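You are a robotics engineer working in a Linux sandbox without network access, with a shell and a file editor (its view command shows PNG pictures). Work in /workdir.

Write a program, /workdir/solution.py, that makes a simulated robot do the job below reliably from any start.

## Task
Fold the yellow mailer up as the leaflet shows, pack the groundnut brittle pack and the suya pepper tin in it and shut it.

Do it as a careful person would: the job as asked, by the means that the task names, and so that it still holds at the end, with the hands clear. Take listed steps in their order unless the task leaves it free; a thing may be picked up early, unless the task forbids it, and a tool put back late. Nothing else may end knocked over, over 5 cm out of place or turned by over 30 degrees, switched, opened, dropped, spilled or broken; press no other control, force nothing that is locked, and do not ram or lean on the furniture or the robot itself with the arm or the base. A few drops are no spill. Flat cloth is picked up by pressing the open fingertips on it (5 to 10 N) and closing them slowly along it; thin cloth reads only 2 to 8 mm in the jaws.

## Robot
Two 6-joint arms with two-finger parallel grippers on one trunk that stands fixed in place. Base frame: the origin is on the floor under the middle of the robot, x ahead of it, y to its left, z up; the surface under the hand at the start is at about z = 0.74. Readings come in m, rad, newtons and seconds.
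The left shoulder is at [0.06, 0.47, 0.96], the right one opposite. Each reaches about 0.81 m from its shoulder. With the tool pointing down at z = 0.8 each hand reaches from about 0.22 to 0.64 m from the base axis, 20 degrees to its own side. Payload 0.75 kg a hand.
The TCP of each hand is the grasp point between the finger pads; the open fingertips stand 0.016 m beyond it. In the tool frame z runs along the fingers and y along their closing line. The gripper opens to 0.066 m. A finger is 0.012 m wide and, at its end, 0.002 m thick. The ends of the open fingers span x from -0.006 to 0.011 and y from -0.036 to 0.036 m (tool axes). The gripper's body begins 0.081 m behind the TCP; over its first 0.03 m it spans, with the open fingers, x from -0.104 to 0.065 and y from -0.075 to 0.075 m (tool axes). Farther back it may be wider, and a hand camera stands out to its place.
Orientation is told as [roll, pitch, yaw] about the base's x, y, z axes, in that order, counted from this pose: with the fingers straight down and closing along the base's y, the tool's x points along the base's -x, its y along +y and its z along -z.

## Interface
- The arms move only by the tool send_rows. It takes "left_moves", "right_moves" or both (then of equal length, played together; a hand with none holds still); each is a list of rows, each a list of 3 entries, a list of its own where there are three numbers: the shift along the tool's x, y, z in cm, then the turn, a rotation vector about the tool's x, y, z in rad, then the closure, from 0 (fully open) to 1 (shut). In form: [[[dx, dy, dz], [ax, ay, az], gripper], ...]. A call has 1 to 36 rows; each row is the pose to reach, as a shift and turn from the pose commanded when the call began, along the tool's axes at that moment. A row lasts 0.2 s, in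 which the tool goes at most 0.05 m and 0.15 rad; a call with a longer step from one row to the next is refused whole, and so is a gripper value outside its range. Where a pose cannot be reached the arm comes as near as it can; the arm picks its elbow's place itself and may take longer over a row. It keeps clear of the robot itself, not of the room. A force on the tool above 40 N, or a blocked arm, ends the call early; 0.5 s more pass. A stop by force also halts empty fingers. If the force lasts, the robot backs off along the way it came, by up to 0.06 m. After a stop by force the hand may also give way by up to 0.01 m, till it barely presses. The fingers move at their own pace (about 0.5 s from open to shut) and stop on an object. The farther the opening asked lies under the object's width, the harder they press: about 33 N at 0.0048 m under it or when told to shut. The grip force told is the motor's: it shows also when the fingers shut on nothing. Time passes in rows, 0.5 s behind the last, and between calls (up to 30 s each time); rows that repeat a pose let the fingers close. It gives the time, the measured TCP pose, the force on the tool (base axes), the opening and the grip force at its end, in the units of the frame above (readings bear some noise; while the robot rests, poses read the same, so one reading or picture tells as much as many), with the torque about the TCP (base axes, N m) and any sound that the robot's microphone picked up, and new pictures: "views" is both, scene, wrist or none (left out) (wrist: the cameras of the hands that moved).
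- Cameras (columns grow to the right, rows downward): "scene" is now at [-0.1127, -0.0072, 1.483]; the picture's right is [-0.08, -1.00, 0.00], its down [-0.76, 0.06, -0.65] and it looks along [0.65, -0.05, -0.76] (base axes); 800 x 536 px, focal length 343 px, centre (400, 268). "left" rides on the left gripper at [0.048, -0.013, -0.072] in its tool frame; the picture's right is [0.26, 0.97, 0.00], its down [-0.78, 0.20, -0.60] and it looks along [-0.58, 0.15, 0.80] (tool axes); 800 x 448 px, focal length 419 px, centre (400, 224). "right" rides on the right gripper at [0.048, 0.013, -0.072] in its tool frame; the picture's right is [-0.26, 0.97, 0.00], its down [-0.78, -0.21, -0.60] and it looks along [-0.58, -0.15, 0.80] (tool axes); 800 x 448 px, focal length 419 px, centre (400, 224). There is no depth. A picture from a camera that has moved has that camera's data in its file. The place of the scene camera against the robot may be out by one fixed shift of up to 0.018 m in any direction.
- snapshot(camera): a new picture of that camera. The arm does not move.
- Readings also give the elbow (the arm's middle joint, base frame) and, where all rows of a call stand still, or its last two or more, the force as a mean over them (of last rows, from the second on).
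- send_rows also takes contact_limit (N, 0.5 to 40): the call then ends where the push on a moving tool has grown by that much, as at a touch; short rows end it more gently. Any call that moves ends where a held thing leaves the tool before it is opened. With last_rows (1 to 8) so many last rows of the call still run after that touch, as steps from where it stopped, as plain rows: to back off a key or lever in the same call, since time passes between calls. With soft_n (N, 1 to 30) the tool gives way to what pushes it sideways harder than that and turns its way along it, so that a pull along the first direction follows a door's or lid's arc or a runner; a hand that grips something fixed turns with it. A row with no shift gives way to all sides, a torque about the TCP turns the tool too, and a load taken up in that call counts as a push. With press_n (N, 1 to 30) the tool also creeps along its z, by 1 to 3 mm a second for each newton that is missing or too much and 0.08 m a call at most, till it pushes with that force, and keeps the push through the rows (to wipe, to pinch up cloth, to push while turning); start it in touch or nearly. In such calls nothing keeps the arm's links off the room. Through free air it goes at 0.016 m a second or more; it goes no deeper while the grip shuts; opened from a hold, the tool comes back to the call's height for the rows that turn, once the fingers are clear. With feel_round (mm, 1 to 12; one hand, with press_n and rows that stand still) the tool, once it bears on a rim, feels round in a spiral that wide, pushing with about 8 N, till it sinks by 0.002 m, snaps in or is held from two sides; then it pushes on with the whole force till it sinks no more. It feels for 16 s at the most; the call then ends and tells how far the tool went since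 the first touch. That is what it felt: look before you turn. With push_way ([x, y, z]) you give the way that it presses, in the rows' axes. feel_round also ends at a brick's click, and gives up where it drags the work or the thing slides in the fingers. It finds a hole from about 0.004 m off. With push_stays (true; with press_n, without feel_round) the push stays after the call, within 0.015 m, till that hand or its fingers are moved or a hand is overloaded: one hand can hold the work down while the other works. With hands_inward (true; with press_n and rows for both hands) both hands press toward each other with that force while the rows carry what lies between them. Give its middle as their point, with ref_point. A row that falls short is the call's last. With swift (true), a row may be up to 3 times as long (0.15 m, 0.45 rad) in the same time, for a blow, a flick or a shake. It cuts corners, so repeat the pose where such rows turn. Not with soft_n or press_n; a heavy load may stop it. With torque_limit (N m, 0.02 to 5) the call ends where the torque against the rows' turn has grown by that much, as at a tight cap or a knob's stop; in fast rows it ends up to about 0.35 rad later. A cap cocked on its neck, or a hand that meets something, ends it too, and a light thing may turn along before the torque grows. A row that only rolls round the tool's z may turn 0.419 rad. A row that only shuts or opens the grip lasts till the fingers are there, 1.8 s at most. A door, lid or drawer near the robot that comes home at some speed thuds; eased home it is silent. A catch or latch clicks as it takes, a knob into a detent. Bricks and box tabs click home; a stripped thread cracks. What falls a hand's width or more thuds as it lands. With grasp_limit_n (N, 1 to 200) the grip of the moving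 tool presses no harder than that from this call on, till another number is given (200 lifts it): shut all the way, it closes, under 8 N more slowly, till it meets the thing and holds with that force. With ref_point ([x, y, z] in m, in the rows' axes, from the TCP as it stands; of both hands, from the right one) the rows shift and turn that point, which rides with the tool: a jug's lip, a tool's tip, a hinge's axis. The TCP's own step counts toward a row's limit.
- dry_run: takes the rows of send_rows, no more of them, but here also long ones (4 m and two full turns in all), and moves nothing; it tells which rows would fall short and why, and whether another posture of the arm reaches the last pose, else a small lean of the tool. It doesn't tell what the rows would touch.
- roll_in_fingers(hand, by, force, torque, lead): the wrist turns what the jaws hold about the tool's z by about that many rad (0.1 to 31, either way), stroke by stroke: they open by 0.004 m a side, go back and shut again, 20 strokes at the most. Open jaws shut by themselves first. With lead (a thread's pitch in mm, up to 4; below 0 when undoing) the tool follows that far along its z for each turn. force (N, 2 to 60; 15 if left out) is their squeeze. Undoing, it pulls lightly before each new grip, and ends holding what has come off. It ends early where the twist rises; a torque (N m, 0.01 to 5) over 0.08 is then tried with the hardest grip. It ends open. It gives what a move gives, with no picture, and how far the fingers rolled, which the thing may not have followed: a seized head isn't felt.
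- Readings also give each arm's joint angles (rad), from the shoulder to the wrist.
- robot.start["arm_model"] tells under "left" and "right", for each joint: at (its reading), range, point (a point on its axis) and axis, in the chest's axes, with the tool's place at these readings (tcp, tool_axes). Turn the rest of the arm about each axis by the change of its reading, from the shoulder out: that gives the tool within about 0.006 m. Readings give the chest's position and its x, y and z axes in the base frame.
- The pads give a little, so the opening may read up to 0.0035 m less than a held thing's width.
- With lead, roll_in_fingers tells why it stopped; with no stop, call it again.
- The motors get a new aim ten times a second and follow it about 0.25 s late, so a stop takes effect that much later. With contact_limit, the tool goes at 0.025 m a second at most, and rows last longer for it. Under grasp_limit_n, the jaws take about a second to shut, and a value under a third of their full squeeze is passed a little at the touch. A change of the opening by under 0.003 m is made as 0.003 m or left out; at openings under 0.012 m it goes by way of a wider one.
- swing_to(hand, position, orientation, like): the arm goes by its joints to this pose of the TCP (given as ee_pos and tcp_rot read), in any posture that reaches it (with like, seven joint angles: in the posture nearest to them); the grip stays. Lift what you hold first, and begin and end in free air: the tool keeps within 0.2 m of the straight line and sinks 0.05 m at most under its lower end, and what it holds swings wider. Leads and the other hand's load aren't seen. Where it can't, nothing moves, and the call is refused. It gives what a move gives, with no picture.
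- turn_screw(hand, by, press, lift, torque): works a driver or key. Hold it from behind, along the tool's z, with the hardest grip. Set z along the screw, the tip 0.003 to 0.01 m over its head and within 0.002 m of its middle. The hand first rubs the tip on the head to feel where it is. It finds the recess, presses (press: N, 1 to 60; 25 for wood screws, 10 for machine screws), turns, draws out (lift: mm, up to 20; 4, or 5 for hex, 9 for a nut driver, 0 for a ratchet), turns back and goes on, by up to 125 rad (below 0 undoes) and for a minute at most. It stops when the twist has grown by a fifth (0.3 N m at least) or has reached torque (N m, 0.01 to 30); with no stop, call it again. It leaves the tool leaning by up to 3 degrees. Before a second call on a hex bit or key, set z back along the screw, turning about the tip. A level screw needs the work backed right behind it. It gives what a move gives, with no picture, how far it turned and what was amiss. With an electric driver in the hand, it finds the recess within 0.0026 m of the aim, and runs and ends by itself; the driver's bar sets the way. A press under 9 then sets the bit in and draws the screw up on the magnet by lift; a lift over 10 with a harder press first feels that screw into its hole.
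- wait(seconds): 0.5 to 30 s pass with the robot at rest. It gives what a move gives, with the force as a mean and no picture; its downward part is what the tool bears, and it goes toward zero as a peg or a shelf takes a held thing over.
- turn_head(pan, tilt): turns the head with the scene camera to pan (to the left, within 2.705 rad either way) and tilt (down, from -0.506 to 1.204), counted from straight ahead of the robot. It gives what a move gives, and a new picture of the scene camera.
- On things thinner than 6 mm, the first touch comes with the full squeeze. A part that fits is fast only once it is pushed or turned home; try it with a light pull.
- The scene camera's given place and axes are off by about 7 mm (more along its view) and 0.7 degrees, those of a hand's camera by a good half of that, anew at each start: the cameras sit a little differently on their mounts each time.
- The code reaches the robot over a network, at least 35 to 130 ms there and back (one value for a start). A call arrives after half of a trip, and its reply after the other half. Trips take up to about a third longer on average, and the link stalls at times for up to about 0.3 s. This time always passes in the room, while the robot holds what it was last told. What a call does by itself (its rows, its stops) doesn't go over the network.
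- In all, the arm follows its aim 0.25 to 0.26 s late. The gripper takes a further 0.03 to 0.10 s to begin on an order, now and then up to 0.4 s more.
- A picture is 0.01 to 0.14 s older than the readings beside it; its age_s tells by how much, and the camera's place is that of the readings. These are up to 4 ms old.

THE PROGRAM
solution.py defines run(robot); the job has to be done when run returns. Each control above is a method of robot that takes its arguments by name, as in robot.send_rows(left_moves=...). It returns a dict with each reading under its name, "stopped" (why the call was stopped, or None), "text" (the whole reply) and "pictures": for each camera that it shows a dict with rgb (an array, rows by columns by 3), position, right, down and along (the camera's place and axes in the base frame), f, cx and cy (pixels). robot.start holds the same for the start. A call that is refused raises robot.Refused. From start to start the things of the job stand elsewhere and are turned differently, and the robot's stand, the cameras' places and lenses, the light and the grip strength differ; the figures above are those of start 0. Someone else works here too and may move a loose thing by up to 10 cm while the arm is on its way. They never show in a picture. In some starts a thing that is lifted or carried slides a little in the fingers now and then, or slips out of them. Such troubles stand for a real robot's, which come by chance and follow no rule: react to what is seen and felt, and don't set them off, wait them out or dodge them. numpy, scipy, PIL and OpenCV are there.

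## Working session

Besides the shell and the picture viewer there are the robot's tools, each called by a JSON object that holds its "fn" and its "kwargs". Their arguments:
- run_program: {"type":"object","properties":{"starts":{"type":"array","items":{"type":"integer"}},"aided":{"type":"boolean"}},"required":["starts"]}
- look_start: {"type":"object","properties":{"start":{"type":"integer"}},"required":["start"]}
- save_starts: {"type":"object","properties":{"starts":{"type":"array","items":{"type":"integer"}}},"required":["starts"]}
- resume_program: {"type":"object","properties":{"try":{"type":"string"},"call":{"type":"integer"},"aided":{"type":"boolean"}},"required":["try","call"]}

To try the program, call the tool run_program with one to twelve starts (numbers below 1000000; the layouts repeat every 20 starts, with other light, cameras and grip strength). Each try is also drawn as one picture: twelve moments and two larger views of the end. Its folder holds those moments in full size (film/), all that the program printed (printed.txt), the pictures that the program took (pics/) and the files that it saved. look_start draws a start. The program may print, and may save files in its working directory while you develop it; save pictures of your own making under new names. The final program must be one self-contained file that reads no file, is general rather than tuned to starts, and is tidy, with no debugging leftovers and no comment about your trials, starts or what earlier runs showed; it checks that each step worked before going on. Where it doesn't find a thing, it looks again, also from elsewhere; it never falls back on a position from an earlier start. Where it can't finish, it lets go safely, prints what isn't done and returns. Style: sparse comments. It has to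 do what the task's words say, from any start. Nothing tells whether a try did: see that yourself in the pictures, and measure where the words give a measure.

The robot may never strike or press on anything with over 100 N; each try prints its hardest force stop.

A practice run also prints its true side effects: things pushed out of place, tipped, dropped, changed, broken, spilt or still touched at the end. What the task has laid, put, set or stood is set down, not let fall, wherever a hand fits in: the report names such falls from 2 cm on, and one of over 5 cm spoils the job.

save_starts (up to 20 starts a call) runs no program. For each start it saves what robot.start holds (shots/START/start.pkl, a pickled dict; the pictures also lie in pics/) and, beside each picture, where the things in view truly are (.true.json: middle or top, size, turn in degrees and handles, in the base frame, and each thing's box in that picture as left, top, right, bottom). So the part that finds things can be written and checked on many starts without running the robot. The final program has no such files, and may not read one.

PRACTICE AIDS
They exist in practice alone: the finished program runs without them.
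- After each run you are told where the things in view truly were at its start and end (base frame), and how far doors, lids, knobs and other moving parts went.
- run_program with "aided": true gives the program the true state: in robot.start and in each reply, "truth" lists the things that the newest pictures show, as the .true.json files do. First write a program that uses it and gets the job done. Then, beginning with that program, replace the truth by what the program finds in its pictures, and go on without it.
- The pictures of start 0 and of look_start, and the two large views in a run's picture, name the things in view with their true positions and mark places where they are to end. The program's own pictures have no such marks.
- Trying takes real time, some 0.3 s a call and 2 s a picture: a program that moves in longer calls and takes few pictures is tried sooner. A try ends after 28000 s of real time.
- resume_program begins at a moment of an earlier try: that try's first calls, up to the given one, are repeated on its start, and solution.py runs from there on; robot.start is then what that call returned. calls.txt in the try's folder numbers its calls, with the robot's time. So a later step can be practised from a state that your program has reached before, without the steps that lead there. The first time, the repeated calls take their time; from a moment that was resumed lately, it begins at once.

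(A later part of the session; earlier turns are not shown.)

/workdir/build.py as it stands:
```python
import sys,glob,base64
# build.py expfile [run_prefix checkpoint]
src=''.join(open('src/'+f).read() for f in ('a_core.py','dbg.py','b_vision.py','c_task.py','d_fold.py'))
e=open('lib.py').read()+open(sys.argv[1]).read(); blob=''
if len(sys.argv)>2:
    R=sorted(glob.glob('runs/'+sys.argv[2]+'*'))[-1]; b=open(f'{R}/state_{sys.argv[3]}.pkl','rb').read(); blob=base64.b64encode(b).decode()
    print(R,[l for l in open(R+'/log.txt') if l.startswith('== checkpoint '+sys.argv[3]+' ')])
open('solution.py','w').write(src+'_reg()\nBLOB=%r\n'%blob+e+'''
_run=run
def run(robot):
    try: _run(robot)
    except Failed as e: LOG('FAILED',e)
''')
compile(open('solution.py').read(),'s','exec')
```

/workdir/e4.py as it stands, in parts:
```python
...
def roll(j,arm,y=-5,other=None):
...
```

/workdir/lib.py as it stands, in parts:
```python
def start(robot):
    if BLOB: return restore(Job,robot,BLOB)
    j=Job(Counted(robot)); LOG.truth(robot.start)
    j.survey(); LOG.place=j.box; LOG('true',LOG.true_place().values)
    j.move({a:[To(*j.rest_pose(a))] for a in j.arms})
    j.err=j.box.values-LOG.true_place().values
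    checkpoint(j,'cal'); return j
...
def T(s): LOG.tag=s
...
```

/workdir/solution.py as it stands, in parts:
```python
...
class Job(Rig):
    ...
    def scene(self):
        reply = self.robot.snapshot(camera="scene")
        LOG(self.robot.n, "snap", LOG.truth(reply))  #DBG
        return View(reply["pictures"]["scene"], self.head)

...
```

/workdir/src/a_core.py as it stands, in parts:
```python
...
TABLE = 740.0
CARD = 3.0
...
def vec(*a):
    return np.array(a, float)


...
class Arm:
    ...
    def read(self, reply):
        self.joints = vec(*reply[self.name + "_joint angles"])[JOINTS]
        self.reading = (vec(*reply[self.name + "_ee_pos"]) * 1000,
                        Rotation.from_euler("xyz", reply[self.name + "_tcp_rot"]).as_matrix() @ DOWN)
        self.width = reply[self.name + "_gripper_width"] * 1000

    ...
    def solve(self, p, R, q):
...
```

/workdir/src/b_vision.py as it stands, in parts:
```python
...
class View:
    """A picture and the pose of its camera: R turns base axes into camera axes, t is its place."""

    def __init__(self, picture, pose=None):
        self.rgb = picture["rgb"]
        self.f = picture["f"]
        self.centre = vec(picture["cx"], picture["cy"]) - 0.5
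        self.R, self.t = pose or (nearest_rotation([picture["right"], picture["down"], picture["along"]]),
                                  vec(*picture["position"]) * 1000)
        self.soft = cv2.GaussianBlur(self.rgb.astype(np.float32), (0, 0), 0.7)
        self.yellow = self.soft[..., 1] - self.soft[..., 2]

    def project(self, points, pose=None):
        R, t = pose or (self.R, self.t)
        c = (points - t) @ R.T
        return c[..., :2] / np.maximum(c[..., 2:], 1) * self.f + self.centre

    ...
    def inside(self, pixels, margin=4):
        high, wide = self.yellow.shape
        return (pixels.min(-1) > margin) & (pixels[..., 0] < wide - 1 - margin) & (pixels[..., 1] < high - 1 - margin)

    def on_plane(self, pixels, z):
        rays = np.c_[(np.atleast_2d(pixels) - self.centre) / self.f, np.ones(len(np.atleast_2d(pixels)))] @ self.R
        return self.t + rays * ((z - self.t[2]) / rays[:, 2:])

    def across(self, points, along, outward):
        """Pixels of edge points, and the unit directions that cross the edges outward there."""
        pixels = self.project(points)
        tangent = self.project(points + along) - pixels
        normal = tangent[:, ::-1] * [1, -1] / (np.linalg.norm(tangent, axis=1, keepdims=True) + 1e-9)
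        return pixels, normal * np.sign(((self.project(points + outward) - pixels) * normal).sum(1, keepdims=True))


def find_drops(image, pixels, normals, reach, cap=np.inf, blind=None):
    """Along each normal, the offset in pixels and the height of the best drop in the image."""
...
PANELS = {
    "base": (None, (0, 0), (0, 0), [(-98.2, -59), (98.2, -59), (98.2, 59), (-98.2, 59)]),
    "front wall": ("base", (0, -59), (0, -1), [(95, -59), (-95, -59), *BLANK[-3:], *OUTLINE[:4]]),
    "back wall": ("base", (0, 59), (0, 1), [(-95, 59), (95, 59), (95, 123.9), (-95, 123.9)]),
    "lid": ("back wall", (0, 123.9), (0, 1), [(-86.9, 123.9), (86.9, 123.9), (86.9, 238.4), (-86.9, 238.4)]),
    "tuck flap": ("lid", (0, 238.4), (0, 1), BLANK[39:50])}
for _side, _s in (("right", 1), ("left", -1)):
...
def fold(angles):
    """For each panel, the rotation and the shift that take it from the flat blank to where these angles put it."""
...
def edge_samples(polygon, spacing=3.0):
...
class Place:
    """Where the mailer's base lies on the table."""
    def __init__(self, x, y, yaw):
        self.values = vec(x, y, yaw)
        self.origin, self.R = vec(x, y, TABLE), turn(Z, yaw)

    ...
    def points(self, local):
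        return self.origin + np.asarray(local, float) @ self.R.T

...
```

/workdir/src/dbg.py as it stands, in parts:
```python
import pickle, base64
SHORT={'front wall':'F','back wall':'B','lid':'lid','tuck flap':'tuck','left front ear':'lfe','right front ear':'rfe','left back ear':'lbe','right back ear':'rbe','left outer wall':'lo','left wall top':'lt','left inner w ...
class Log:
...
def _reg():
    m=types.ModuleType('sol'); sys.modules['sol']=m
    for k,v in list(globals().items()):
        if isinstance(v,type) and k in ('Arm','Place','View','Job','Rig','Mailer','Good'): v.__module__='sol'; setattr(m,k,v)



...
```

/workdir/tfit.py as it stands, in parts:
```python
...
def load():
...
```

View /workdir/m1.png

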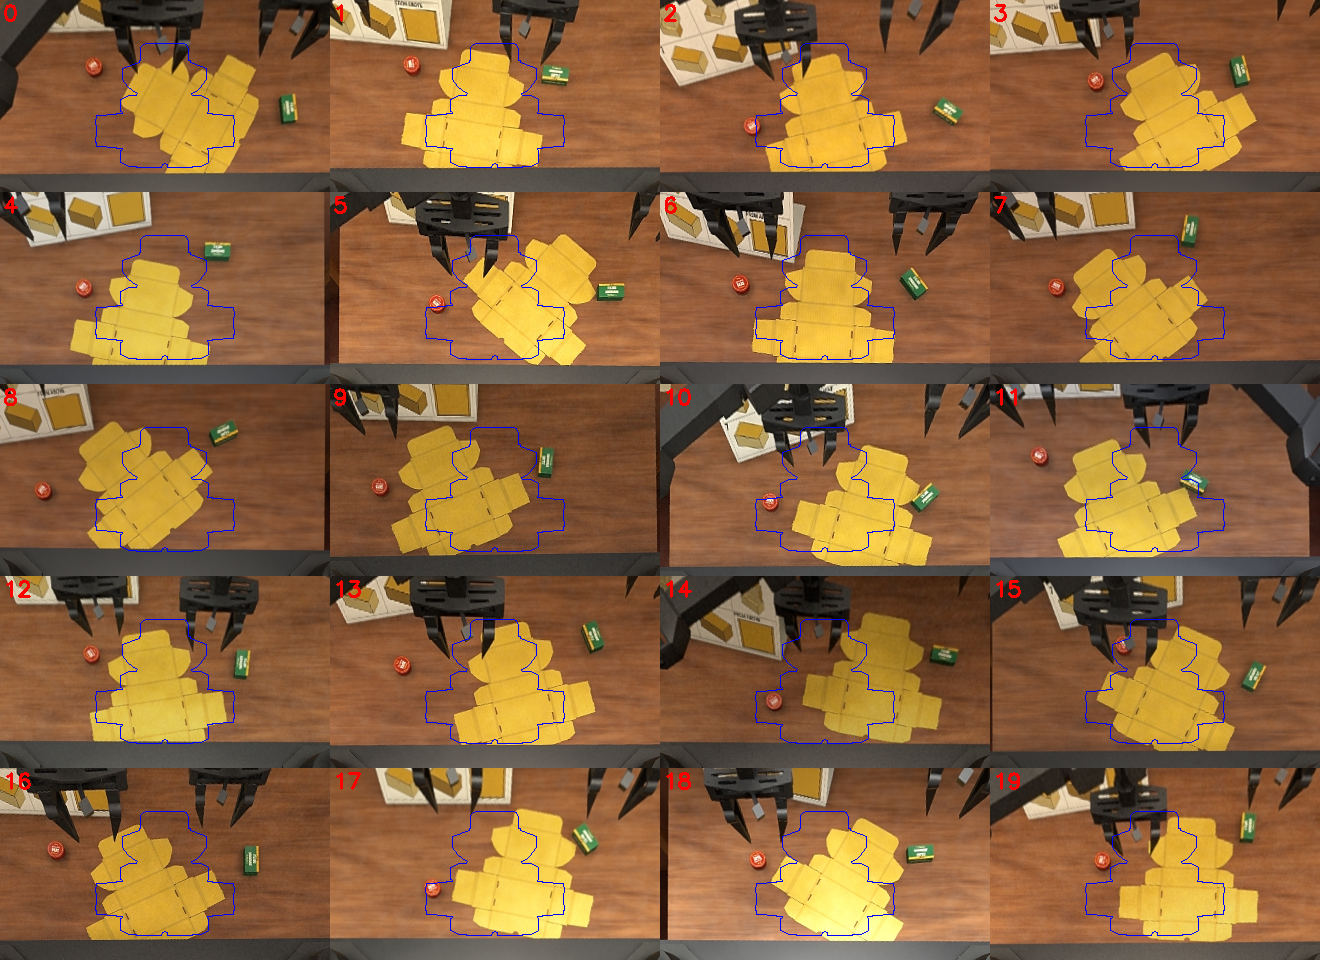

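```bash
cd /workdir; python3 - <<'E'
import pickle,numpy as np,cv2,glob
ims=[]
for f in [sorted(glob.glob('runs/009_start2/pics/*scene.png'))[1], sorted(glob.glob('runs/003_start6/pics/*scene.png'))[-1],'shots/10/pics/000_scene.png','shots/14/pics/000_scene.png']:
    im=cv2.imread(f); ims.append(cv2.resize(im[0:330,100:560],None,fx=1.4,fy=1.4))
cv2.imwrite('m1.png',np.vstack([np.hstack(ims[:2]),np.hstack(ims[2:])]))
import json
print([t['name'] for t in json.load(open('shots/2/pics/000_scene.true.json')) if 'mailer' not in t['name']])
E
cat runs/024_start12/solution.py | sed -n '/^def run(robot)/,$p' | head -40; cat runs/024_start12/log.txt | cut -c1-200
```

```text
def run(robot):
    j=start(robot); L,R=j.arms; arm=R; s=1; w=-1
    j.hold_base(L,15,74,force=15,lean=(28,15)); resync(j)
    h=Hinge(j.box,(24,-59),(0,-1)); arm.finger=0
    R0=j.tool((sin(12),-sin(2),1),(-1,0,0)); R1=j.tool((sin(15),-sin(15),1),(-1,0,0)); n=lambda a:j.way(*h.radial(a+90))
    G(j,'pre',arm,To(j.box.at(24,-122,120),R0,1.),To(j.box.at(24,-122,32)),step=25)
    for a,r,off in ((85,46,8),(105,50,5),(125,52,4),(145,52,3),(160,52,2),(175,52,1.5)):
        T('o%d'%a)
        if not j.move({arm:[To(h.at(a,r,off),R1 if a>90 else R0,load=(4 if a<100 else 6)*n(a))],L:[To(load=-15*Z-j.way(0,4*sin(a),0))]},step=10,rest=2,views='both'): raise Failed()
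    G(j,'press',arm,To(load=-15*Z),step=10,rest=2,views='both')
    G(j,'release',arm,To(h.at(150,54),load=0*Z),*[To(h.at(a,54,6)) for a in (130,110,90,70)],To(h.at(70,64+40)),step=15,views='wrist')
    j.lift_off(L); rest(j); resync(j); checkpoint(j,'front')

_run=run
def run(robot):
    try: _run(robot)
    except Failed as e: LOG('FAILED',e)
33 over |L p(16 75 13) e(1 1 1) F(-8 -9 3) w0   # M(346 -6 742)y-91 t0 F=44 rfe=16 
34 hold |L p(16 75 5) e(1 1 1) F(-3 -1 20) w0   # M(346 -7 742)y-91 t0 F=44 rfe=16 
35 snap 
36 pre |R p(24 -121 32) e(0 1 -0) F(-1 0 3) w0   
37 o85 |R p(20 -68 52) e(-4 3 6) F(7 -7 5) w0 |L p(14 76 5) e(0 2 0) F(-9 -5 20) w0   # M(347 -6 741)y-91 t0 F=91 rfe=16 
38 o105 |R p(22 -54 52) e(-2 -3 1) F(-7 -4 -2) w0 |L p(15 76 5) e(1 3 1) F(-8 -4 20) w0   # M(348 -6 749)y-91 t7 F=98 B=7 rfe=16 lo=1 
39 o125 |R p(15 -53 44) e(-9 -21 -2) F(5 -14 7) w0 |L p(15 77 6) e(1 3 1) F(-4 -1 20) w0   # M(348 -6 748)y-91 t6 F=103 B=6 rfe=15 lo=2 ro=-2 
40 o145 |R p(10 -47 31) e(-14 -29 -2) F(5 -14 8) w0 |L p(15 79 8) e(1 5 3) F(2 6 18) w0   # M(349 -7 744)y-91 t1 F=117 rfe=14 lbe=1 lo=1 ro=-6 rt=4 lw=1 
41 o160 |R p(15 -28 24) e(-9 -17 3) F(11 -14 18) w0 |L p(14 79 5) e(0 5 1) F(3 7 17) w0   # M(351 -8 741)y-90 t0 F=141 lfe=-7 rfe=-7 lbe=1 rt=1 lw=1 
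42 o175 |R p(11 -22 21) e(-13 -14 13) F(15 -14 28) w0 |L p(11 82 5) e(-3 8 0) F(4 7 17) w0   # M(356 -5 741)y-91 t0 F=147 lfe=-20 rfe=-21 lbe=1 rt=1 lw=1 
43 press |R p(11 -21 19) e(-13 -14 11) F(12 -10 29) w0   # M(356 -5 741)y-91 t0 F=150 lfe=-29 rfe=-30 lbe=1 rt=1 lw=1 
44 release |R p(25 -95 100) e(1 0 1) F(-1 1 -5) w0   # M(356 -5 742)y-91 t0 F=83 lfe=-12 rfe=-8 lbe=1 rt=1 lw=1 
45 off |L p(-53 113 131) e(-0 3 1) F(2 3 -4) w0   # M(355 -4 741)y-91 t0 F=83 lfe=-12 rfe=-8 lbe=1 rt=1 lw=1 
46 move |L p(-335 -25 192) e(1 1 2) F(3 5 0) w66 |R p(323 -13 192) e(-1 0 2) F(-1 -0 -5) w66   # M(355 -4 741)y-91 t0 F=83 lfe=-12 rfe=-8 lbe=1 rt=1 ri=1 lw=1 
47 snap 
== checkpoint front call 47 t 125.6Traceback (most recent call last):
  File "<stdin>", line 7, in <module>
TypeError: string indices must be integers, not 'str'
```

View /workdir/m1.png

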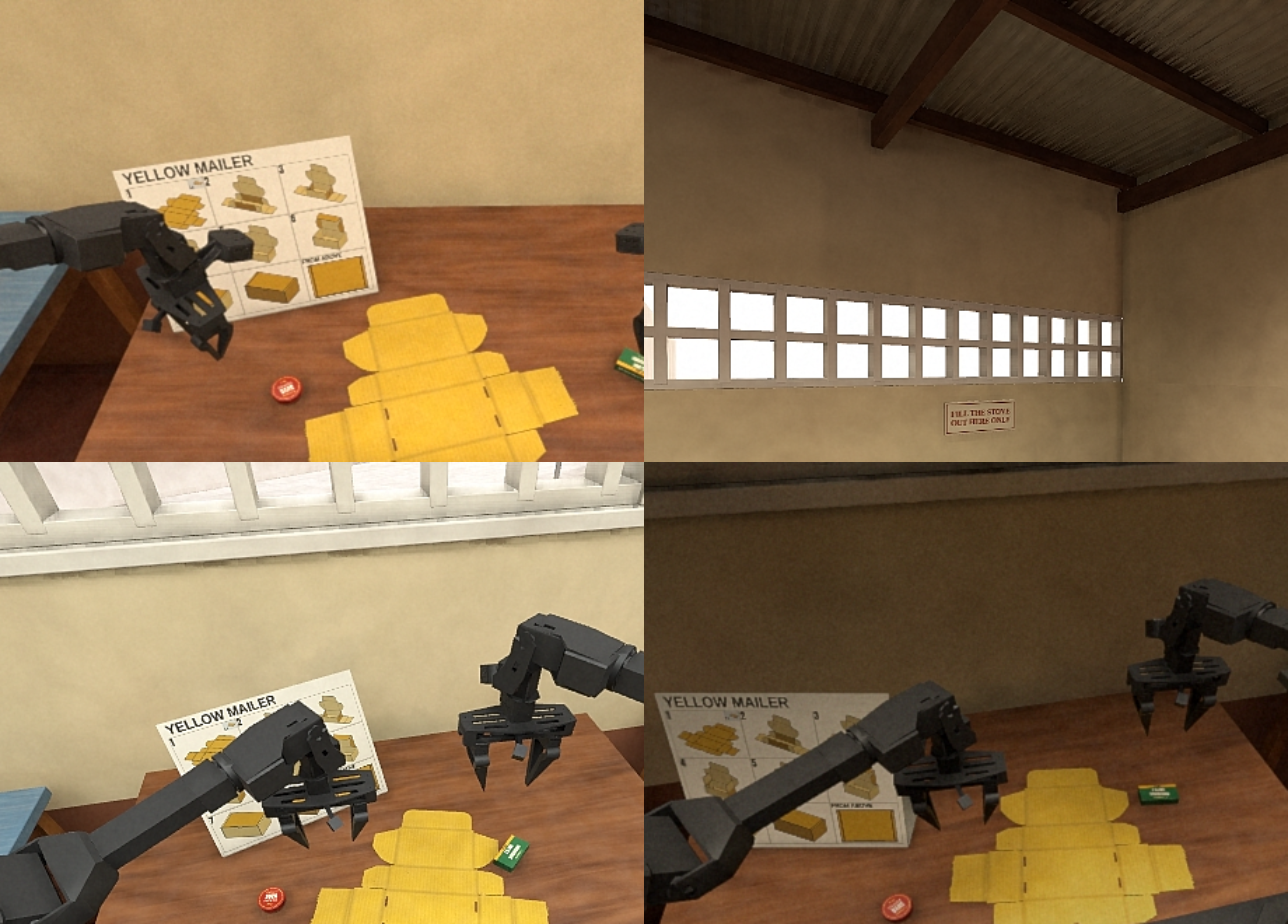

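```bash
cd /workdir; cat > t3.py <<'E'
import pickle,numpy as np,cv2,json
exec(open('src/a_core.py').read()); exec(open('src/b_vision.py').read())
for n in range(20):
    st=pickle.load(open(f'shots/{n}/start.pkl','rb')); v=View(st['pictures']['scene'])
    d=json.load(open(f'shots/{n}/pics/000_scene.true.json')); T={t['name']:t for t in d['things']}
    m=T['yellow mailer']; P=Place(m['centre'][0]*1000,m['centre'][1]*1000,m['yaw'])
    def col(pts):
        px=np.int32(v.project(pts)); return np.median(v.soft[px[:,1],px[:,0]],0)
    g=np.array([(x,y,3) for x in range(-70,71,10) for y in range(-40,100,10)])
    c=col(P.points(g)); t=col(np.array([(x,y,740) for x in range(250,450,10) for y in (-450,-420,420,450)]))
    o=np.array([(x,y,10) for x in range(-18,19,3) for y in range(-18,19,3)])
    tin=col(vec(*T['suya pepper tin']['centre'])*1000+o); pk=col(vec(*T['groundnut brittle pack']['centre'])*1000+o)
    h=lambda c:(c[1]-c[2])/(c[0]-c[2])
    print(n,c.round(),'%.2f'%h(c),t.round(),'%.2f'%h(t),tin.round(),pk.round(),np.round(T['suya pepper tin']['size'],3),np.round(T['groundnut brittle pack']['size'],3),m['size'])
print(d.keys(),[k for k in T if 'mailer' not in k])
E
python3 t3.py; python3 - <<'E'
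import cv2,glob,numpy as np
fs=[sorted(glob.glob(f'/workdir/runs/{r}_start12/pics/*scene.png'))[i] for r,i in (('023',-1),('024',-1),('037',-1),('040',2),('046',-1),('048',-12))]
ims=[cv2.resize(cv2.imread(f)[170:370,290:510],None,fx=2,fy=2,interpolation=cv2.INTER_CUBIC) for f in fs]
cv2.imwrite('/workdir/m1.png',np.vstack([np.hstack(ims[:3]),np.hstack(ims[3:])]))
E
```

```text
0 [216. 167.  48.] 0.71 [146.  92.  57.] 0.39 [182.  85.  46.] [122. 145.  96.] [0.054 0.054 0.019] [0.085 0.045 0.019] [0.196, 0.118, 0.003]
1 [254. 213.  78.] 0.77 [165. 105.  64.] 0.41 [208. 100.  58.] [192. 184. 115.] [0.054 0.054 0.019] [0.085 0.045 0.019] [0.196, 0.118, 0.003]
2 [245. 185.  55.] 0.68 [152.  93.  58.] 0.38 [191.  86.  51.] [167. 158.  79.] [0.054 0.054 0.019] [0.085 0.045 0.019] [0.196, 0.118, 0.003]
3 [238. 185.  59.] 0.70 [147.  89.  54.] 0.37 [181.  78.  46.] [ 99. 125.  78.] [0.054 0.054 0.019] [0.085 0.045 0.019] [0.196, 0.118, 0.003]
4 [230. 199.  79.] 0.79 [141.  95.  66.] 0.39 [190.  94.  61.] [159. 158. 100.] [0.054 0.054 0.019] [0.085 0.045 0.019] [0.196, 0.118, 0.003]
5 [253. 209.  75.] 0.75 [174. 112.  70.] 0.40 [210. 104.  64.] [155. 143.  76.] [0.054 0.054 0.019] [0.085 0.045 0.019] [0.196, 0.118, 0.003]
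6 [249. 198.  66.] 0.72 [152.  95.  63.] 0.37 [192.  80.  51.] [116. 143.  97.] [0.054 0.054 0.019] [0.085 0.045 0.019] [0.196, 0.118, 0.003]
7 [221. 171.  54.] 0.70 [132.  81.  51.] 0.36 [174.  72.  44.] [140. 128.  66.] [0.054 0.054 0.019] [0.085 0.045 0.019] [0.196, 0.118, 0.003]
8 [209. 165.  53.] 0.72 [124.  79.  52.] 0.37 [157.  70.  43.] [147. 134.  87.] [0.054 0.054 0.019] [0.085 0.045 0.019] [0.196, 0.118, 0.003]
9 [201. 157.  48.] 0.71 [118.  74.  47.] 0.39 [163.  72.  44.] [118. 131.  84.] [0.054 0.054 0.019] [0.085 0.045 0.019] [0.196, 0.118, 0.003]
10 [238. 196.  66.] 0.75 [154. 102.  68.] 0.39 [149.  95.  60.] [151.  99.  59.] [0.054 0.054 0.019] [0.085 0.045 0.019] [0.196, 0.118, 0.003]
11 [229. 192.  72.] 0.76 [146.  99.  74.] 0.35 [161.  84.  62.] [121. 121.  87.] [0.054 0.054 0.019] [0.085 0.045 0.019] [0.196, 0.118, 0.003]
12 [224. 196.  78.] 0.80 [147.  97.  61.] 0.42 [188.  86.  53.] [139. 143.  74.] [0.054 0.054 0.019] [0.085 0.045 0.019] [0.196, 0.118, 0.003]
13 [239. 191.  64.] 0.73 [152.  97.  62.] 0.39 [193.  85.  51.] [124. 134.  73.] [0.054 0.054 0.019] [0.085 0.045 0.019] [0.196, 0.118, 0.003]
14 [188. 150.  48.] 0.73 [128.  79.  47.] 0.39 [162.  77.  56.] [108. 108.  70.] [0.054 0.054 0.019] [0.085 0.045 0.019] [0.196, 0.118, 0.003]
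15 [211. 166.  51.] 0.71 [130.  82.  53.] 0.38 [123.  81.  70.] [118. 134.  83.] [0.054 0.054 0.019] [0.085 0.045 0.019] [0.196, 0.118, 0.003]
16 [215. 166.  51.] 0.70 [129.  80.  50.] 0.38 [127.  66.  39.] [123. 104.  49.] [0.054 0.054 0.019] [0.085 0.045 0.019] [0.196, 0.118, 0.003]
17 [253. 220.  90.] 0.79 [175. 115.  73.] 0.41 [218. 107.  64.] [183. 189. 137.] [0.054 0.054 0.019] [0.085 0.045 0.019] [0.196, 0.118, 0.003]
18 [254. 238. 112.] 0.89 [196. 136.  94.] 0.42 [216. 115.  74.] [148. 164. 122.] [0.054 0.054 0.019] [0.085 0.045 0.019] [0.196, 0.118, 0.003]
19 [238. 195.  73.] 0.74 [168. 105.  63.] 0.40 [187.  90.  52.] [118. 140.  82.] [0.054 0.054 0.019] [0.085 0.045 0.019] [0.196, 0.118, 0.003]
dict_keys(['time_s', 'things']) ['groundnut brittle pack', 'suya pepper tin']
```

View /workdir/m1.png

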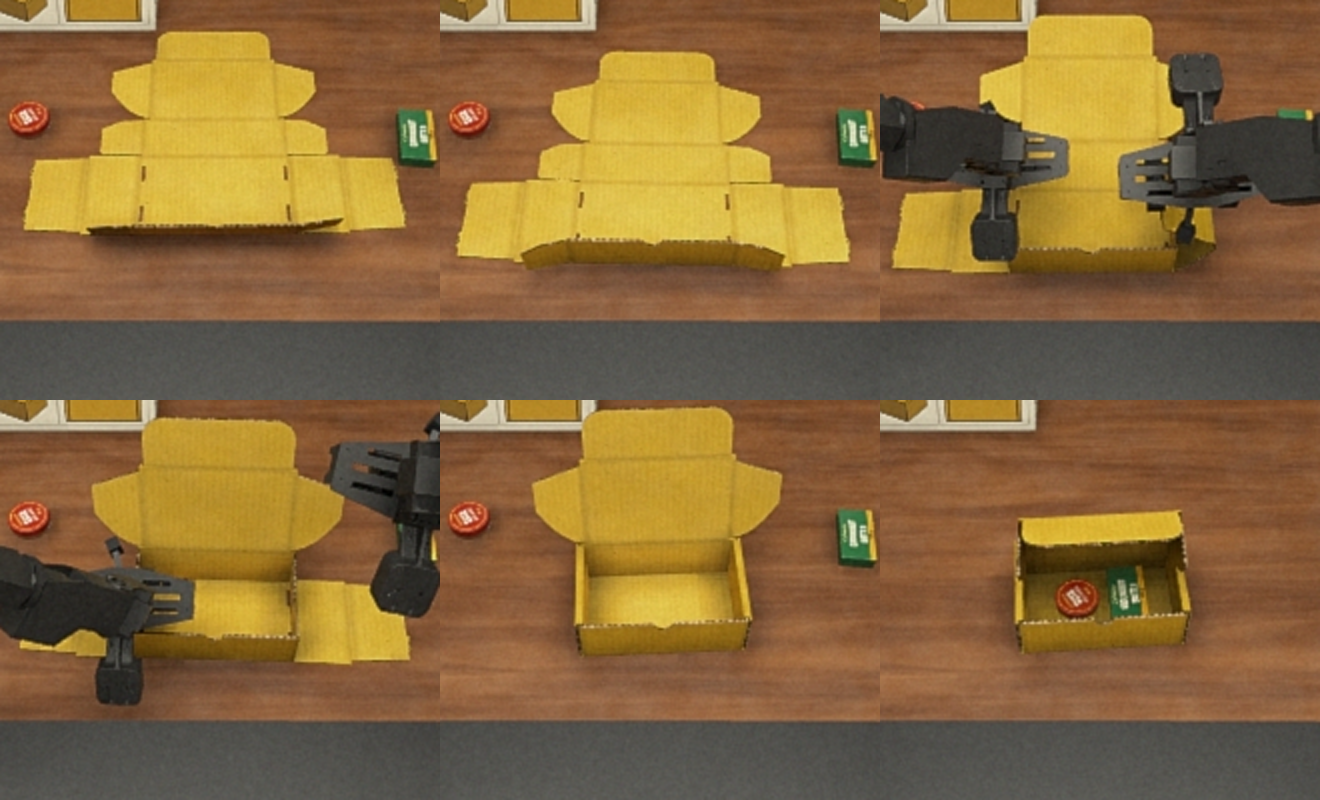

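```bash
cd /workdir; cat > src/b2_fit.py <<'E'


# ---------------------------------------------------------------- the mailer as it is being folded

NAMES = list(PANELS)
FLAT = np.full((880, 1000), -1, np.int8)
for _k, _name in enumerate(NAMES):
    cv2.fillPoly(FLAT, [np.int32((np.array(PANELS[_name][3]) + [250, 130]) * 32 - 8)], _k, shift=4)
RIMS = [edge_samples(np.array(PANELS[name][3], float), 4.0) for name in NAMES]


def family(name):
    """A panel and all that hang on it."""
    return [name] + [n for child in NAMES if PANELS[child][0] == name for n in family(child)]


def placed(place, angles):
    return {name: (place.R @ R, place.origin + place.R @ t) for name, (R, t) in fold(angles).items()}


def cast(view, frames, pixels, behind=None):
    """For each pixel, the number of the panel that it shows (-1: none, -2: a cut edge) and its distance."""
    rays = np.c_[(pixels - view.centre) / view.f, np.ones(len(pixels))] @ view.R
    shown, depth = (a.copy() for a in behind) if behind else (np.full(len(pixels), -1), np.full(len(pixels), np.inf))
    for name, (R, t) in frames.items():
        k, eye, way = NAMES.index(name), R.T @ (view.t - t), R.T @ rays.T
        near = CARD * (eye[2] > CARD / 2)
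        for z, label in ((near, k), (CARD - near, -2)):
            s = (z - eye[2]) / (way[2] + 1e-9)
            hit = FLAT[np.clip((eye[1] + 130 + s * way[1]) * 2, 0, 879).astype(int),
                       np.clip((eye[0] + 250 + s * way[0]) * 2, 0, 999).astype(int)] == k
            hit &= (s > 0) & (s < depth)
            shown[hit], depth[hit] = label, s[hit]
    return shown, depth


def mismatch(view, pixels, shown):
    """How badly these pixels agree with the panels that they should show."""
    card, shade = (image[pixels[:, 1], pixels[:, 0]] for image in (view.card, view.shade))
    yellow, other = np.maximum(card, 0), np.maximum(-card, 0)
    mean = np.bincount(shown + 2, yellow * shade) / (np.bincount(shown + 2, yellow) + 1e-6)
    uneven = np.minimum(np.abs(shade - mean[shown + 2]) / 0.4, 1)
    return np.where(shown == -1, yellow, 0.6 * yellow * uneven + other * np.where(shown == -2, 0.3, 1)).sum()


def pixels_round(view, points, count):
    """About so many evenly spread pixels that cover these points."""
    corners = view.project(points[view.depth(points) > 20]).reshape(-1, 2)
    size = np.array(view.card.shape[::-1])
    low, high = np.clip(corners.min(0, initial=1e4) - 4, 0, size), np.clip(corners.max(0, initial=-1e4) + 4, 0, size)
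    step = max(1.0, np.sqrt(np.prod(np.maximum(high - low, 0)) / count))
    return np.stack(np.meshgrid(*(np.arange(a, b, step).astype(int) for a, b in zip(low, high))), -1).reshape(-1, 2)


def corners_of(frames, names):
    return np.vstack([np.c_[PANELS[n][3], np.zeros(len(PANELS[n][3]))] @ frames[n][0].T + frames[n][1] for n in names])


def search_angle(views, place, angles, name, low, high):
    """The angle of one crease, between these bounds, that agrees best with the pictures."""
    tried = np.linspace(low, high, 2 + int((high - low) / 3))
    moving = family(name)
    frames = [placed(place, {**angles, name: a}) for a in tried]
    costs = np.zeros(len(tried))
    for view in views:
        pixels = pixels_round(view, np.vstack([corners_of(f, moving) for f in frames]), 9000)
        if len(pixels):
            behind = cast(view, {n: f for n, f in frames[0].items() if n not in moving}, pixels)
            costs += [mismatch(view, pixels, cast(view, {n: f[n] for n in moving}, pixels, behind)[0]) for f in frames]
    return tried[np.argmin(costs + 0.02 * np.abs(tried - angles[name]))]


def search_place(view, place, angles, reach):
    """The place, within this reach, at which the mailer's outline covers the yellow best."""
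    pixels = pixels_round(view, corners_of(placed(place, angles), NAMES), np.inf)
    low, high = pixels.min(0) - 30, pixels.max(0) + 30
    pixels = np.stack(np.meshgrid(*(np.arange(a, b) for a, b in zip(low, high))), -1)
    card = cv2.copyMakeBorder(view.card, *[200] * 4, cv2.BORDER_CONSTANT)
    best = (-np.inf, place)
    for yaw in np.arange(-3, 4) * reach / 12:
        frames = placed(Place(*(place.values + [0, 0, yaw])), angles)
        shape = (cast(view, frames, pixels.reshape(-1, 2))[0] != -1).reshape(pixels.shape[:2]).astype(np.float32)
        r = int(reach / 2.4)
        area = card[low[1] + 200 - r:high[1] + 200 + r, low[0] + 200 - r:high[0] + 200 + r]
        _, score, _, at = cv2.minMaxLoc(cv2.matchTemplate(area, shape, cv2.TM_CCORR))
        if score > best[0]:
            middle = view.on_plane(view.project(place.origin) + at - r, TABLE)[0]
            best = score, Place(*middle[:2], place.values[2] + yaw)
    return best[1]


def edge_equations(view, place, angles, reach):
    """For the panels' edges in sight: how each moves with the place and the angles, and how far off it is seen."""
    frames = placed(place, angles)
    points, along, outward, owner = [], [], [], []
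    for k, (R, t) in enumerate(frames[name] for name in NAMES):
        flat, way = RIMS[k]
        points.append(np.c_[flat, np.full(len(flat), CARD * ((view.t - t) @ R[:, 2] > CARD / 2))] @ R.T + t)
        along.append(way @ R[:, :2].T)
        outward.append(np.cross(along[-1], R[:, 2]))
        owner.append(np.full(len(flat), k))
    points, along, outward, owner = map(np.concatenate, (points, along, outward, owner))
    pixels, normals = view.across(points, along, outward)
    own, beyond = (cast(view, frames, pixels + s * normals)[0] for s in (-1.2, 0.5))
    facing = np.array([frames[name][0][:, 2] for name in NAMES])
    flush = (beyond >= 0) & (np.abs((facing[beyond] * facing[owner]).sum(1)) > 0.9)
    seen = (own == owner) & ~flush & view.inside(pixels) & (view.depth(points) > 30)
    points, along, owner, pixels, normals, beyond = (a[seen] for a in (points, along, owner, pixels, normals, beyond))
    (offset, drop), (offset2, rise) = (find_drops(s * view.yellow, pixels, normals, reach, 0.3 * view.level, view.arms) for s in (1, -1))
    rising = (beyond >= 0) & (rise > drop)
    offset, drop = np.where(rising, offset2, offset), np.where(rising, rise, drop)
    weight = np.clip(drop / view.level / 0.25 - 0.3, 0, 1) * np.where(beyond == -1, 1, 0.3)
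    weight *= np.linalg.norm(view.project(points + 4 * along) - pixels, axis=1).clip(0, 2) / 2
    motions = [X + 0 * points, Y + 0 * points, np.cross(np.radians(Z), points - place.origin)]
    for name in NAMES[1:]:
        (R, t), (_, point, out, _) = frames[name], PANELS[name]
        moved = np.isin(owner, [NAMES.index(n) for n in family(name)])[:, None]
        motions.append(moved * np.cross(R @ np.radians(np.cross(vec(*out, 0), Z)), points - t - R @ vec(*point, CARD / 2)))
    return np.array([((view.project(points + m) - pixels) * normals).sum(1) for m in motions]).T, offset, weight


def fit_mailer(views, place, angles, spread):
    """Refines the place and the angles. Gives them, and the share of the edges that then fit in the first view."""
    x = first = np.r_[place.values, [angles[name] for name in NAMES[1:]]]
    stiffness = 1 / np.r_[10, 10, 3, [spread.get(name, 2) for name in NAMES[1:]]] ** 2
    for reach in (4, 3, 2, 2):
        found = []
        for view in views:
            J, offset, weight = edge_equations(view, place, angles, reach * view.zoom)
            found.append((J / view.zoom, offset / view.zoom, weight))
        J, offset, weight = map(np.concatenate, zip(*found))
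        d = np.zeros(len(x))
        for _ in range(3):
            w = 0.5 * weight / (1 + ((offset - J @ d) / (reach / 3)) ** 2) ** 2
            d = np.linalg.solve(J.T @ (J * w[:, None]) + np.diag(stiffness), J.T @ (w * offset) + stiffness * (first - x))
        x = x + d
        place, angles = Place(*x[:3]), dict(zip(NAMES[1:], x[3:]))
    J, offset, weight = found[0]
    return place, angles, (weight * (np.abs(offset - J @ d) < 0.8)).sum() / (weight.sum() + 5)
E
python3 - <<'E'
s=open('/workdir/src/b_vision.py').read()
s=s.replace('''        self.yellow = self.soft[..., 1] - self.soft[..., 2]

''','''        self.zoom = zoom
        red, green, blue = self.soft.transpose(2, 0, 1)
        self.yellow = green - blue
        self.level = np.percentile(self.yellow, 99)
        self.shade = np.log(green + 10)
        self.grey = np.abs(red - blue) + np.abs(self.yellow) < 0.35 * red + 6
        self.card = np.clip((self.yellow - 0.54 * (red - blue)) / (0.1 * np.abs(red - blue) + 2), -1, 1) * ~self.grey
        self.card[green > 1.1 * red + 3] = -1
        self.arms = cv2.morphologyEx(np.uint8(self.grey & (red < self.level)), cv2.MORPH_OPEN, np.ones((3 * zoom, 3 * zoom)))
        self.arms = cv2.dilate(self.arms, np.ones((7, 7)))

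''').replace("def __init__(self, picture, pose=None):","def __init__(self, picture, pose=None, zoom=1):")
open('/workdir/src/b_vision.py','w').write(s)
s=open('/workdir/build.py').read().replace("'b_vision.py',","'b_vision.py','b2_fit.py',")
open('/workdir/build.py','w').write(s)
E
cat > t4.py <<'E'
import pickle,glob,json,sys,time,numpy as np,cv2,os
for f in ('a_core','dbg','b_vision','b2_fit','c_task'): exec(open(f'src/{f}.py').read())
_reg()
rng=np.random.default_rng(int(sys.argv[1])); ims=[]
CASES=[('023','fup',-1),('024','front',-1),('037','left',None),('039','held',-1),('046','tray',-1),('047','wings',-2),('048','tuck',-12),('050','end',-1)]
def draw(v,place,ang):
    px=np.stack(np.meshgrid(np.arange(290,510,.5),np.arange(170,370,.5)),-1); sh=cast(v,placed(place,ang),px.reshape(-1,2)-.25)[0].reshape(px.shape[:2])
    im=cv2.resize(v.rgb[170:370,290:510,::-1],None,fx=2,fy=2,interpolation=cv2.INTER_CUBIC); e=(sh!=np.roll(sh,1,0))|(sh!=np.roll(sh,1,1)); im[e]=(255,0,0); return im
for r,cp,i in CASES:
    R=f'runs/{r}_start12'
    if i is None: continue
    n,st,T=pickle.load(open(f'{R}/state_{cp if cp!="end" else "bent"}.pkl','rb'))
    f=sorted(glob.glob(R+'/pics/*scene.png'))[i]; pic=json.load(open(f[:-3]+'json')); pic['rgb']=cv2.imread(f)[...,::-1].copy()
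    v=View(pic,st['head']); m=T['yellow mailer']; tp=vec(m['centre'][0]*1000,m['centre'][1]*1000,m['yaw']); ta={n:T['yellow mailer '+n]['now'] for n in NAMES[1:]}
    if cp=='end': tp=vec(341,-12,-80); ta.update({'lid':91,'tuck flap':88,'left lid wing':89,'right lid wing':89})
    free={'fup':['front wall','right front ear'],'front':['front wall','left front ear','right front ear'],'held':['back wall','right back ear','right front ear'],'tray':['lid'],'wings':['lid','tuck flap'],'tuck':['lid','tuck flap'],'end':['lid']}[cp]
    a=dict(ta); a.update({k:a[k]+rng.uniform(-15,15) for k in free}); P=Place(*(tp+rng.uniform(-1,1,3)*[20,20,6]))
    t0=time.time(); P=search_place(v,P,a,40); t1=time.time(); c=P.values-tp
    for it in range(2):
        for k in free: a[k]=search_angle([v],P,a,k,ta[k]-40,ta[k]+30)
        cs={SHORT[k]:round(a[k]-ta[k]) for k in free}
        P,a,q=fit_mailer([v],P,a,{k:10 for k in free})
    print(cp,'coarse',c.round(),cs,'fine',(P.values-tp).round(1),'q%.2f'%q,{SHORT[k]:round(a[k]-ta[k],1).item() for k in a if abs(a[k]-ta[k])>1.5},'%.2f %.2f'%(t1-t0,time.time()-t1))
    ims.append(draw(v,P,a))
ims.append(cv2.resize(np.uint8(np.repeat(v.card[170:370,290:510,None],3,2)*127+128),None,fx=2,fy=2)); ims+=[ims[0]*0]*(9-len(ims))
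cv2.imwrite('m1.png',np.vstack([np.hstack(ims[i:i+3]) for i in (0,3)]))
E
python3 t4.py 0; python3 t4.py 1
```

```text
fup coarse [28. -1.  0.] {'F': 18, 'rfe': -14} fine [55.3  0.8  1.1] q0.96 {'F': 18.7, 'rfe': -14.6} 0.16 0.18
front coarse [5. 0. 0.] {'F': 1, 'lfe': 1, 'rfe': -2} fine [ 4.6  0.4 -0.4] q0.97 {'F': 2.0} 0.14 0.22
held coarse [ 9. 27.  1.] {'B': -11, 'rbe': 30, 'rfe': -40} fine [13.9 28.7 -2.1] q0.75 {'B': -9.3, 'rfe': -40.0, 'rbe': 30.0} 0.14 0.29
tray coarse [7. 2. 1.] {'lid': -2} fine [ 5.7  1.5 -0.6] q0.86 {'B': 2.1, 'lid': -1.6} 0.12 0.17
wings coarse [-3. -0.  2.] {'lid': 4, 'tuck': 1} fine [ 5.9  1.3 -0.1] q0.77 {'F': -1.9, 'lid': 3.3} 0.08 0.22
tuck coarse [13.  1.  2.] {'lid': 1, 'tuck': 1} fine [ 5.3  0.8 -0.4] q0.93 {'F': -1.8} 0.07 0.22
end coarse [5. 1. 0.] {'lid': 1} fine [ 5.7  1.8 -1. ] q0.87 {'B': 1.8} 0.08 0.15
fup coarse [32.  3.  1.] {'F': 24, 'rfe': -17} fine [55.9  0.9  1.1] q0.96 {'F': 24.0, 'rfe': -16.3} 0.14 0.19
front coarse [ 5. -2. -0.] {'F': 1, 'lfe': 1, 'rfe': -2} fine [ 4.6  0.4 -0.4] q0.97 {'F': 2.0} 0.14 0.22
held coarse [40. 25.  6.] {'B': -2, 'rbe': -40, 'rfe': -11} fine [46.1 18.8  5.5] q0.58 {'B': -1.9, 'rfe': -10.8, 'rbe': -40.0} 0.14 0.28
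tray coarse [ 0.  3. -0.] {'lid': -2} fine [ 5.7  1.5 -0.6] q0.86 {'B': 2.1, 'lid': -1.7} 0.11 0.17
wings coarse [-5. -1. -4.] {'lid': 4, 'tuck': -2} fine [ 5.9  1.2 -0.1] q0.78 {'F': -2.0, 'lid': 4.0, 'tuck': -2.0} 0.09 0.23
tuck coarse [ 7. -1.  0.] {'lid': 1, 'tuck': 1} fine [ 5.3  0.9 -0.4] q0.93 {'F': -1.8} 0.07 0.23
end coarse [ 5.  1. -2.] {'lid': 1} fine [ 5.7  1.7 -1. ] q0.87 {'B': 1.8} 0.08 0.15
```

View /workdir/m1.png

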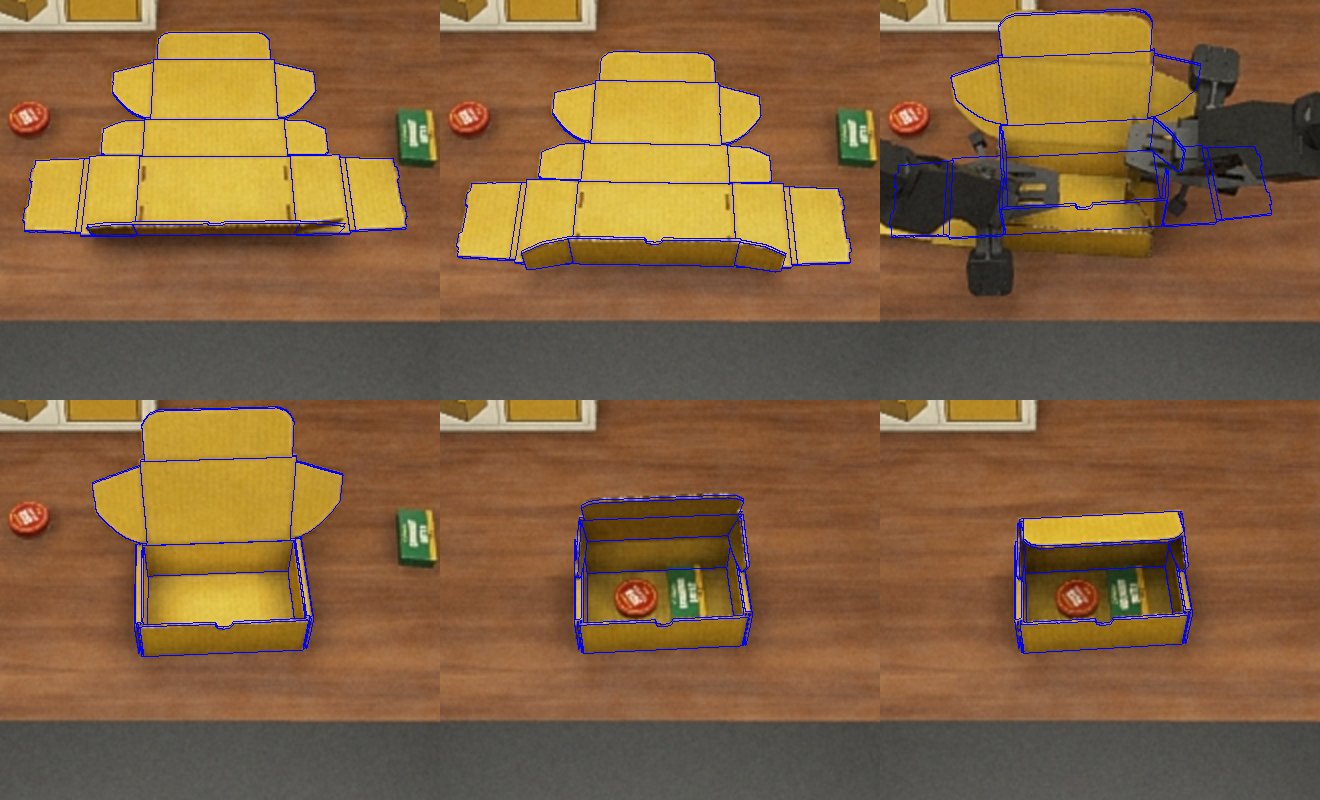

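```bash
cd /workdir; head -30 runs/013_start12/log.txt | cut -c1-250 | grep -v '^left [0-9]\|^right [0-9]\| move'; python3 - <<'E'
import pickle,glob,json,sys,time,numpy as np,cv2,os
for f in ('a_core','dbg','b_vision','b2_fit','c_task'): exec(open(f'src/{f}.py').read())
_reg()
for R in ('013_start12','009_start2'):
    n,st,T=pickle.load(open(f'runs/{R}/state_cal.pkl','rb')); print(st.get('err'),st['box'].values,st['head'][1],T['yellow mailer'])
    for f in sorted(glob.glob(f'runs/{R}/pics/*scene.png'))[1:3]:
        pic=json.load(open(f[:-3]+'json')); pic['rgb']=cv2.imread(f)[...,::-1].copy(); print(f,pic['position'],pic['along'])
        v=View(pic,st['head']); P,a,q=fit_mailer([v],st['box'],dict.fromkeys(NAMES[1:],0.),{}); print(P.values,q)
for r in ('024','046'):
  for f in sorted(glob.glob(f'runs/{r}_start12/pics/*scene.json'))[-2:]: print(open(f).read())
E
```

```text
1 swing |L p(329 330 924) e(-1 -0 -6) F(5 -4 1) w66   
2 swing |R p(329 -330 924) e(-1 -0 -6) F(6 3 1) w66   
blank 0.8185006 [316.  28. -81.]
mount 1.0 [ 51.29 -16.28 -70.81]
mount 1.0 [ 45.22  15.16 -69.85]
cal [309.57  16.73 -81.07] [1.3  0.57 1.09 1.17 0.77 1.12 0.91 1.19 0.43 1.1  0.95 1.23 1.28 1.28] [array([ 0.58, -0.19,  0.28, -0.41, -2.86,  1.91]), array([-1.03,  0.1 , -0.37,  3.07, -0.14, -1.16])]
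[ 3.57  0.73 -0.07] [309.57  16.73 -81.07] [-136.33    3.69 1492.87] {'name': 'yellow mailer', 'centre': [0.306, 0.016, 0.741], 'size': [0.196, 0.118, 0.003], 'yaw': -81.0, 'tilt': 0, 'foot_top_z': [0.74, 0.743]}
runs/013_start12/pics/003_scene.png [-0.119, -0.0001, 1.4752] [0.5827, -0.001, -0.8127]
[309.81  16.66 -81.01] 0.961327439416749
runs/013_start12/pics/022_scene.png [-0.119, -0.0001, 1.4752] [0.5828, -0.001, -0.8126]
[307.69  15.95 -80.49] 0.40337552612949235
None [314.97 -17.11 -75.93] [-113.35    9.66 1465.76] {'name': 'yellow mailer', 'centre': [0.314, -0.02, 0.741], 'size': [0.196, 0.118, 0.003], 'yaw': -76.0, 'tilt': 0, 'foot_top_z': [0.74, 0.743]}
runs/009_start2/pics/003_scene.png [-0.119, 0.0, 1.4752] [0.5828, 0.0006, -0.8126]
[315.08 -17.31 -75.84] 0.9650563808519214
{"position": [-0.12, -0.0002, 1.4751], "right": [-0.0017, -1.0, -0.0001], "down": [-0.8122, 0.0014, -0.5834], "along": [0.5834, -0.0009, -0.8122], "f": 366.7, "cx": 400.0, "cy": 268.0, "age_s": 0.04}
{"position": [-0.119, -0.0001, 1.4752], "right": [-0.0017, -1.0, 0.0], "down": [-0.8126, 0.0014, -0.5828], "along": [0.5828, -0.001, -0.8126], "f": 366.7, "cx": 400.0, "cy": 268.0, "age_s": 0.023}
{"position": [-0.1194, -0.0002, 1.4751], "right": [-0.0017, -1.0, 0.0], "down": [-0.8125, 0.0014, -0.583], "along": [0.583, -0.001, -0.8125], "f": 366.7, "cx": 400.0, "cy": 268.0, "age_s": 0.041}
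{"position": [-0.119, -0.0001, 1.4752], "right": [-0.0017, -1.0, 0.0], "down": [-0.8126, 0.0014, -0.5828], "along": [0.5828, -0.001, -0.8126], "f": 366.7, "cx": 400.0, "cy": 268.0, "age_s": 0.045}
```

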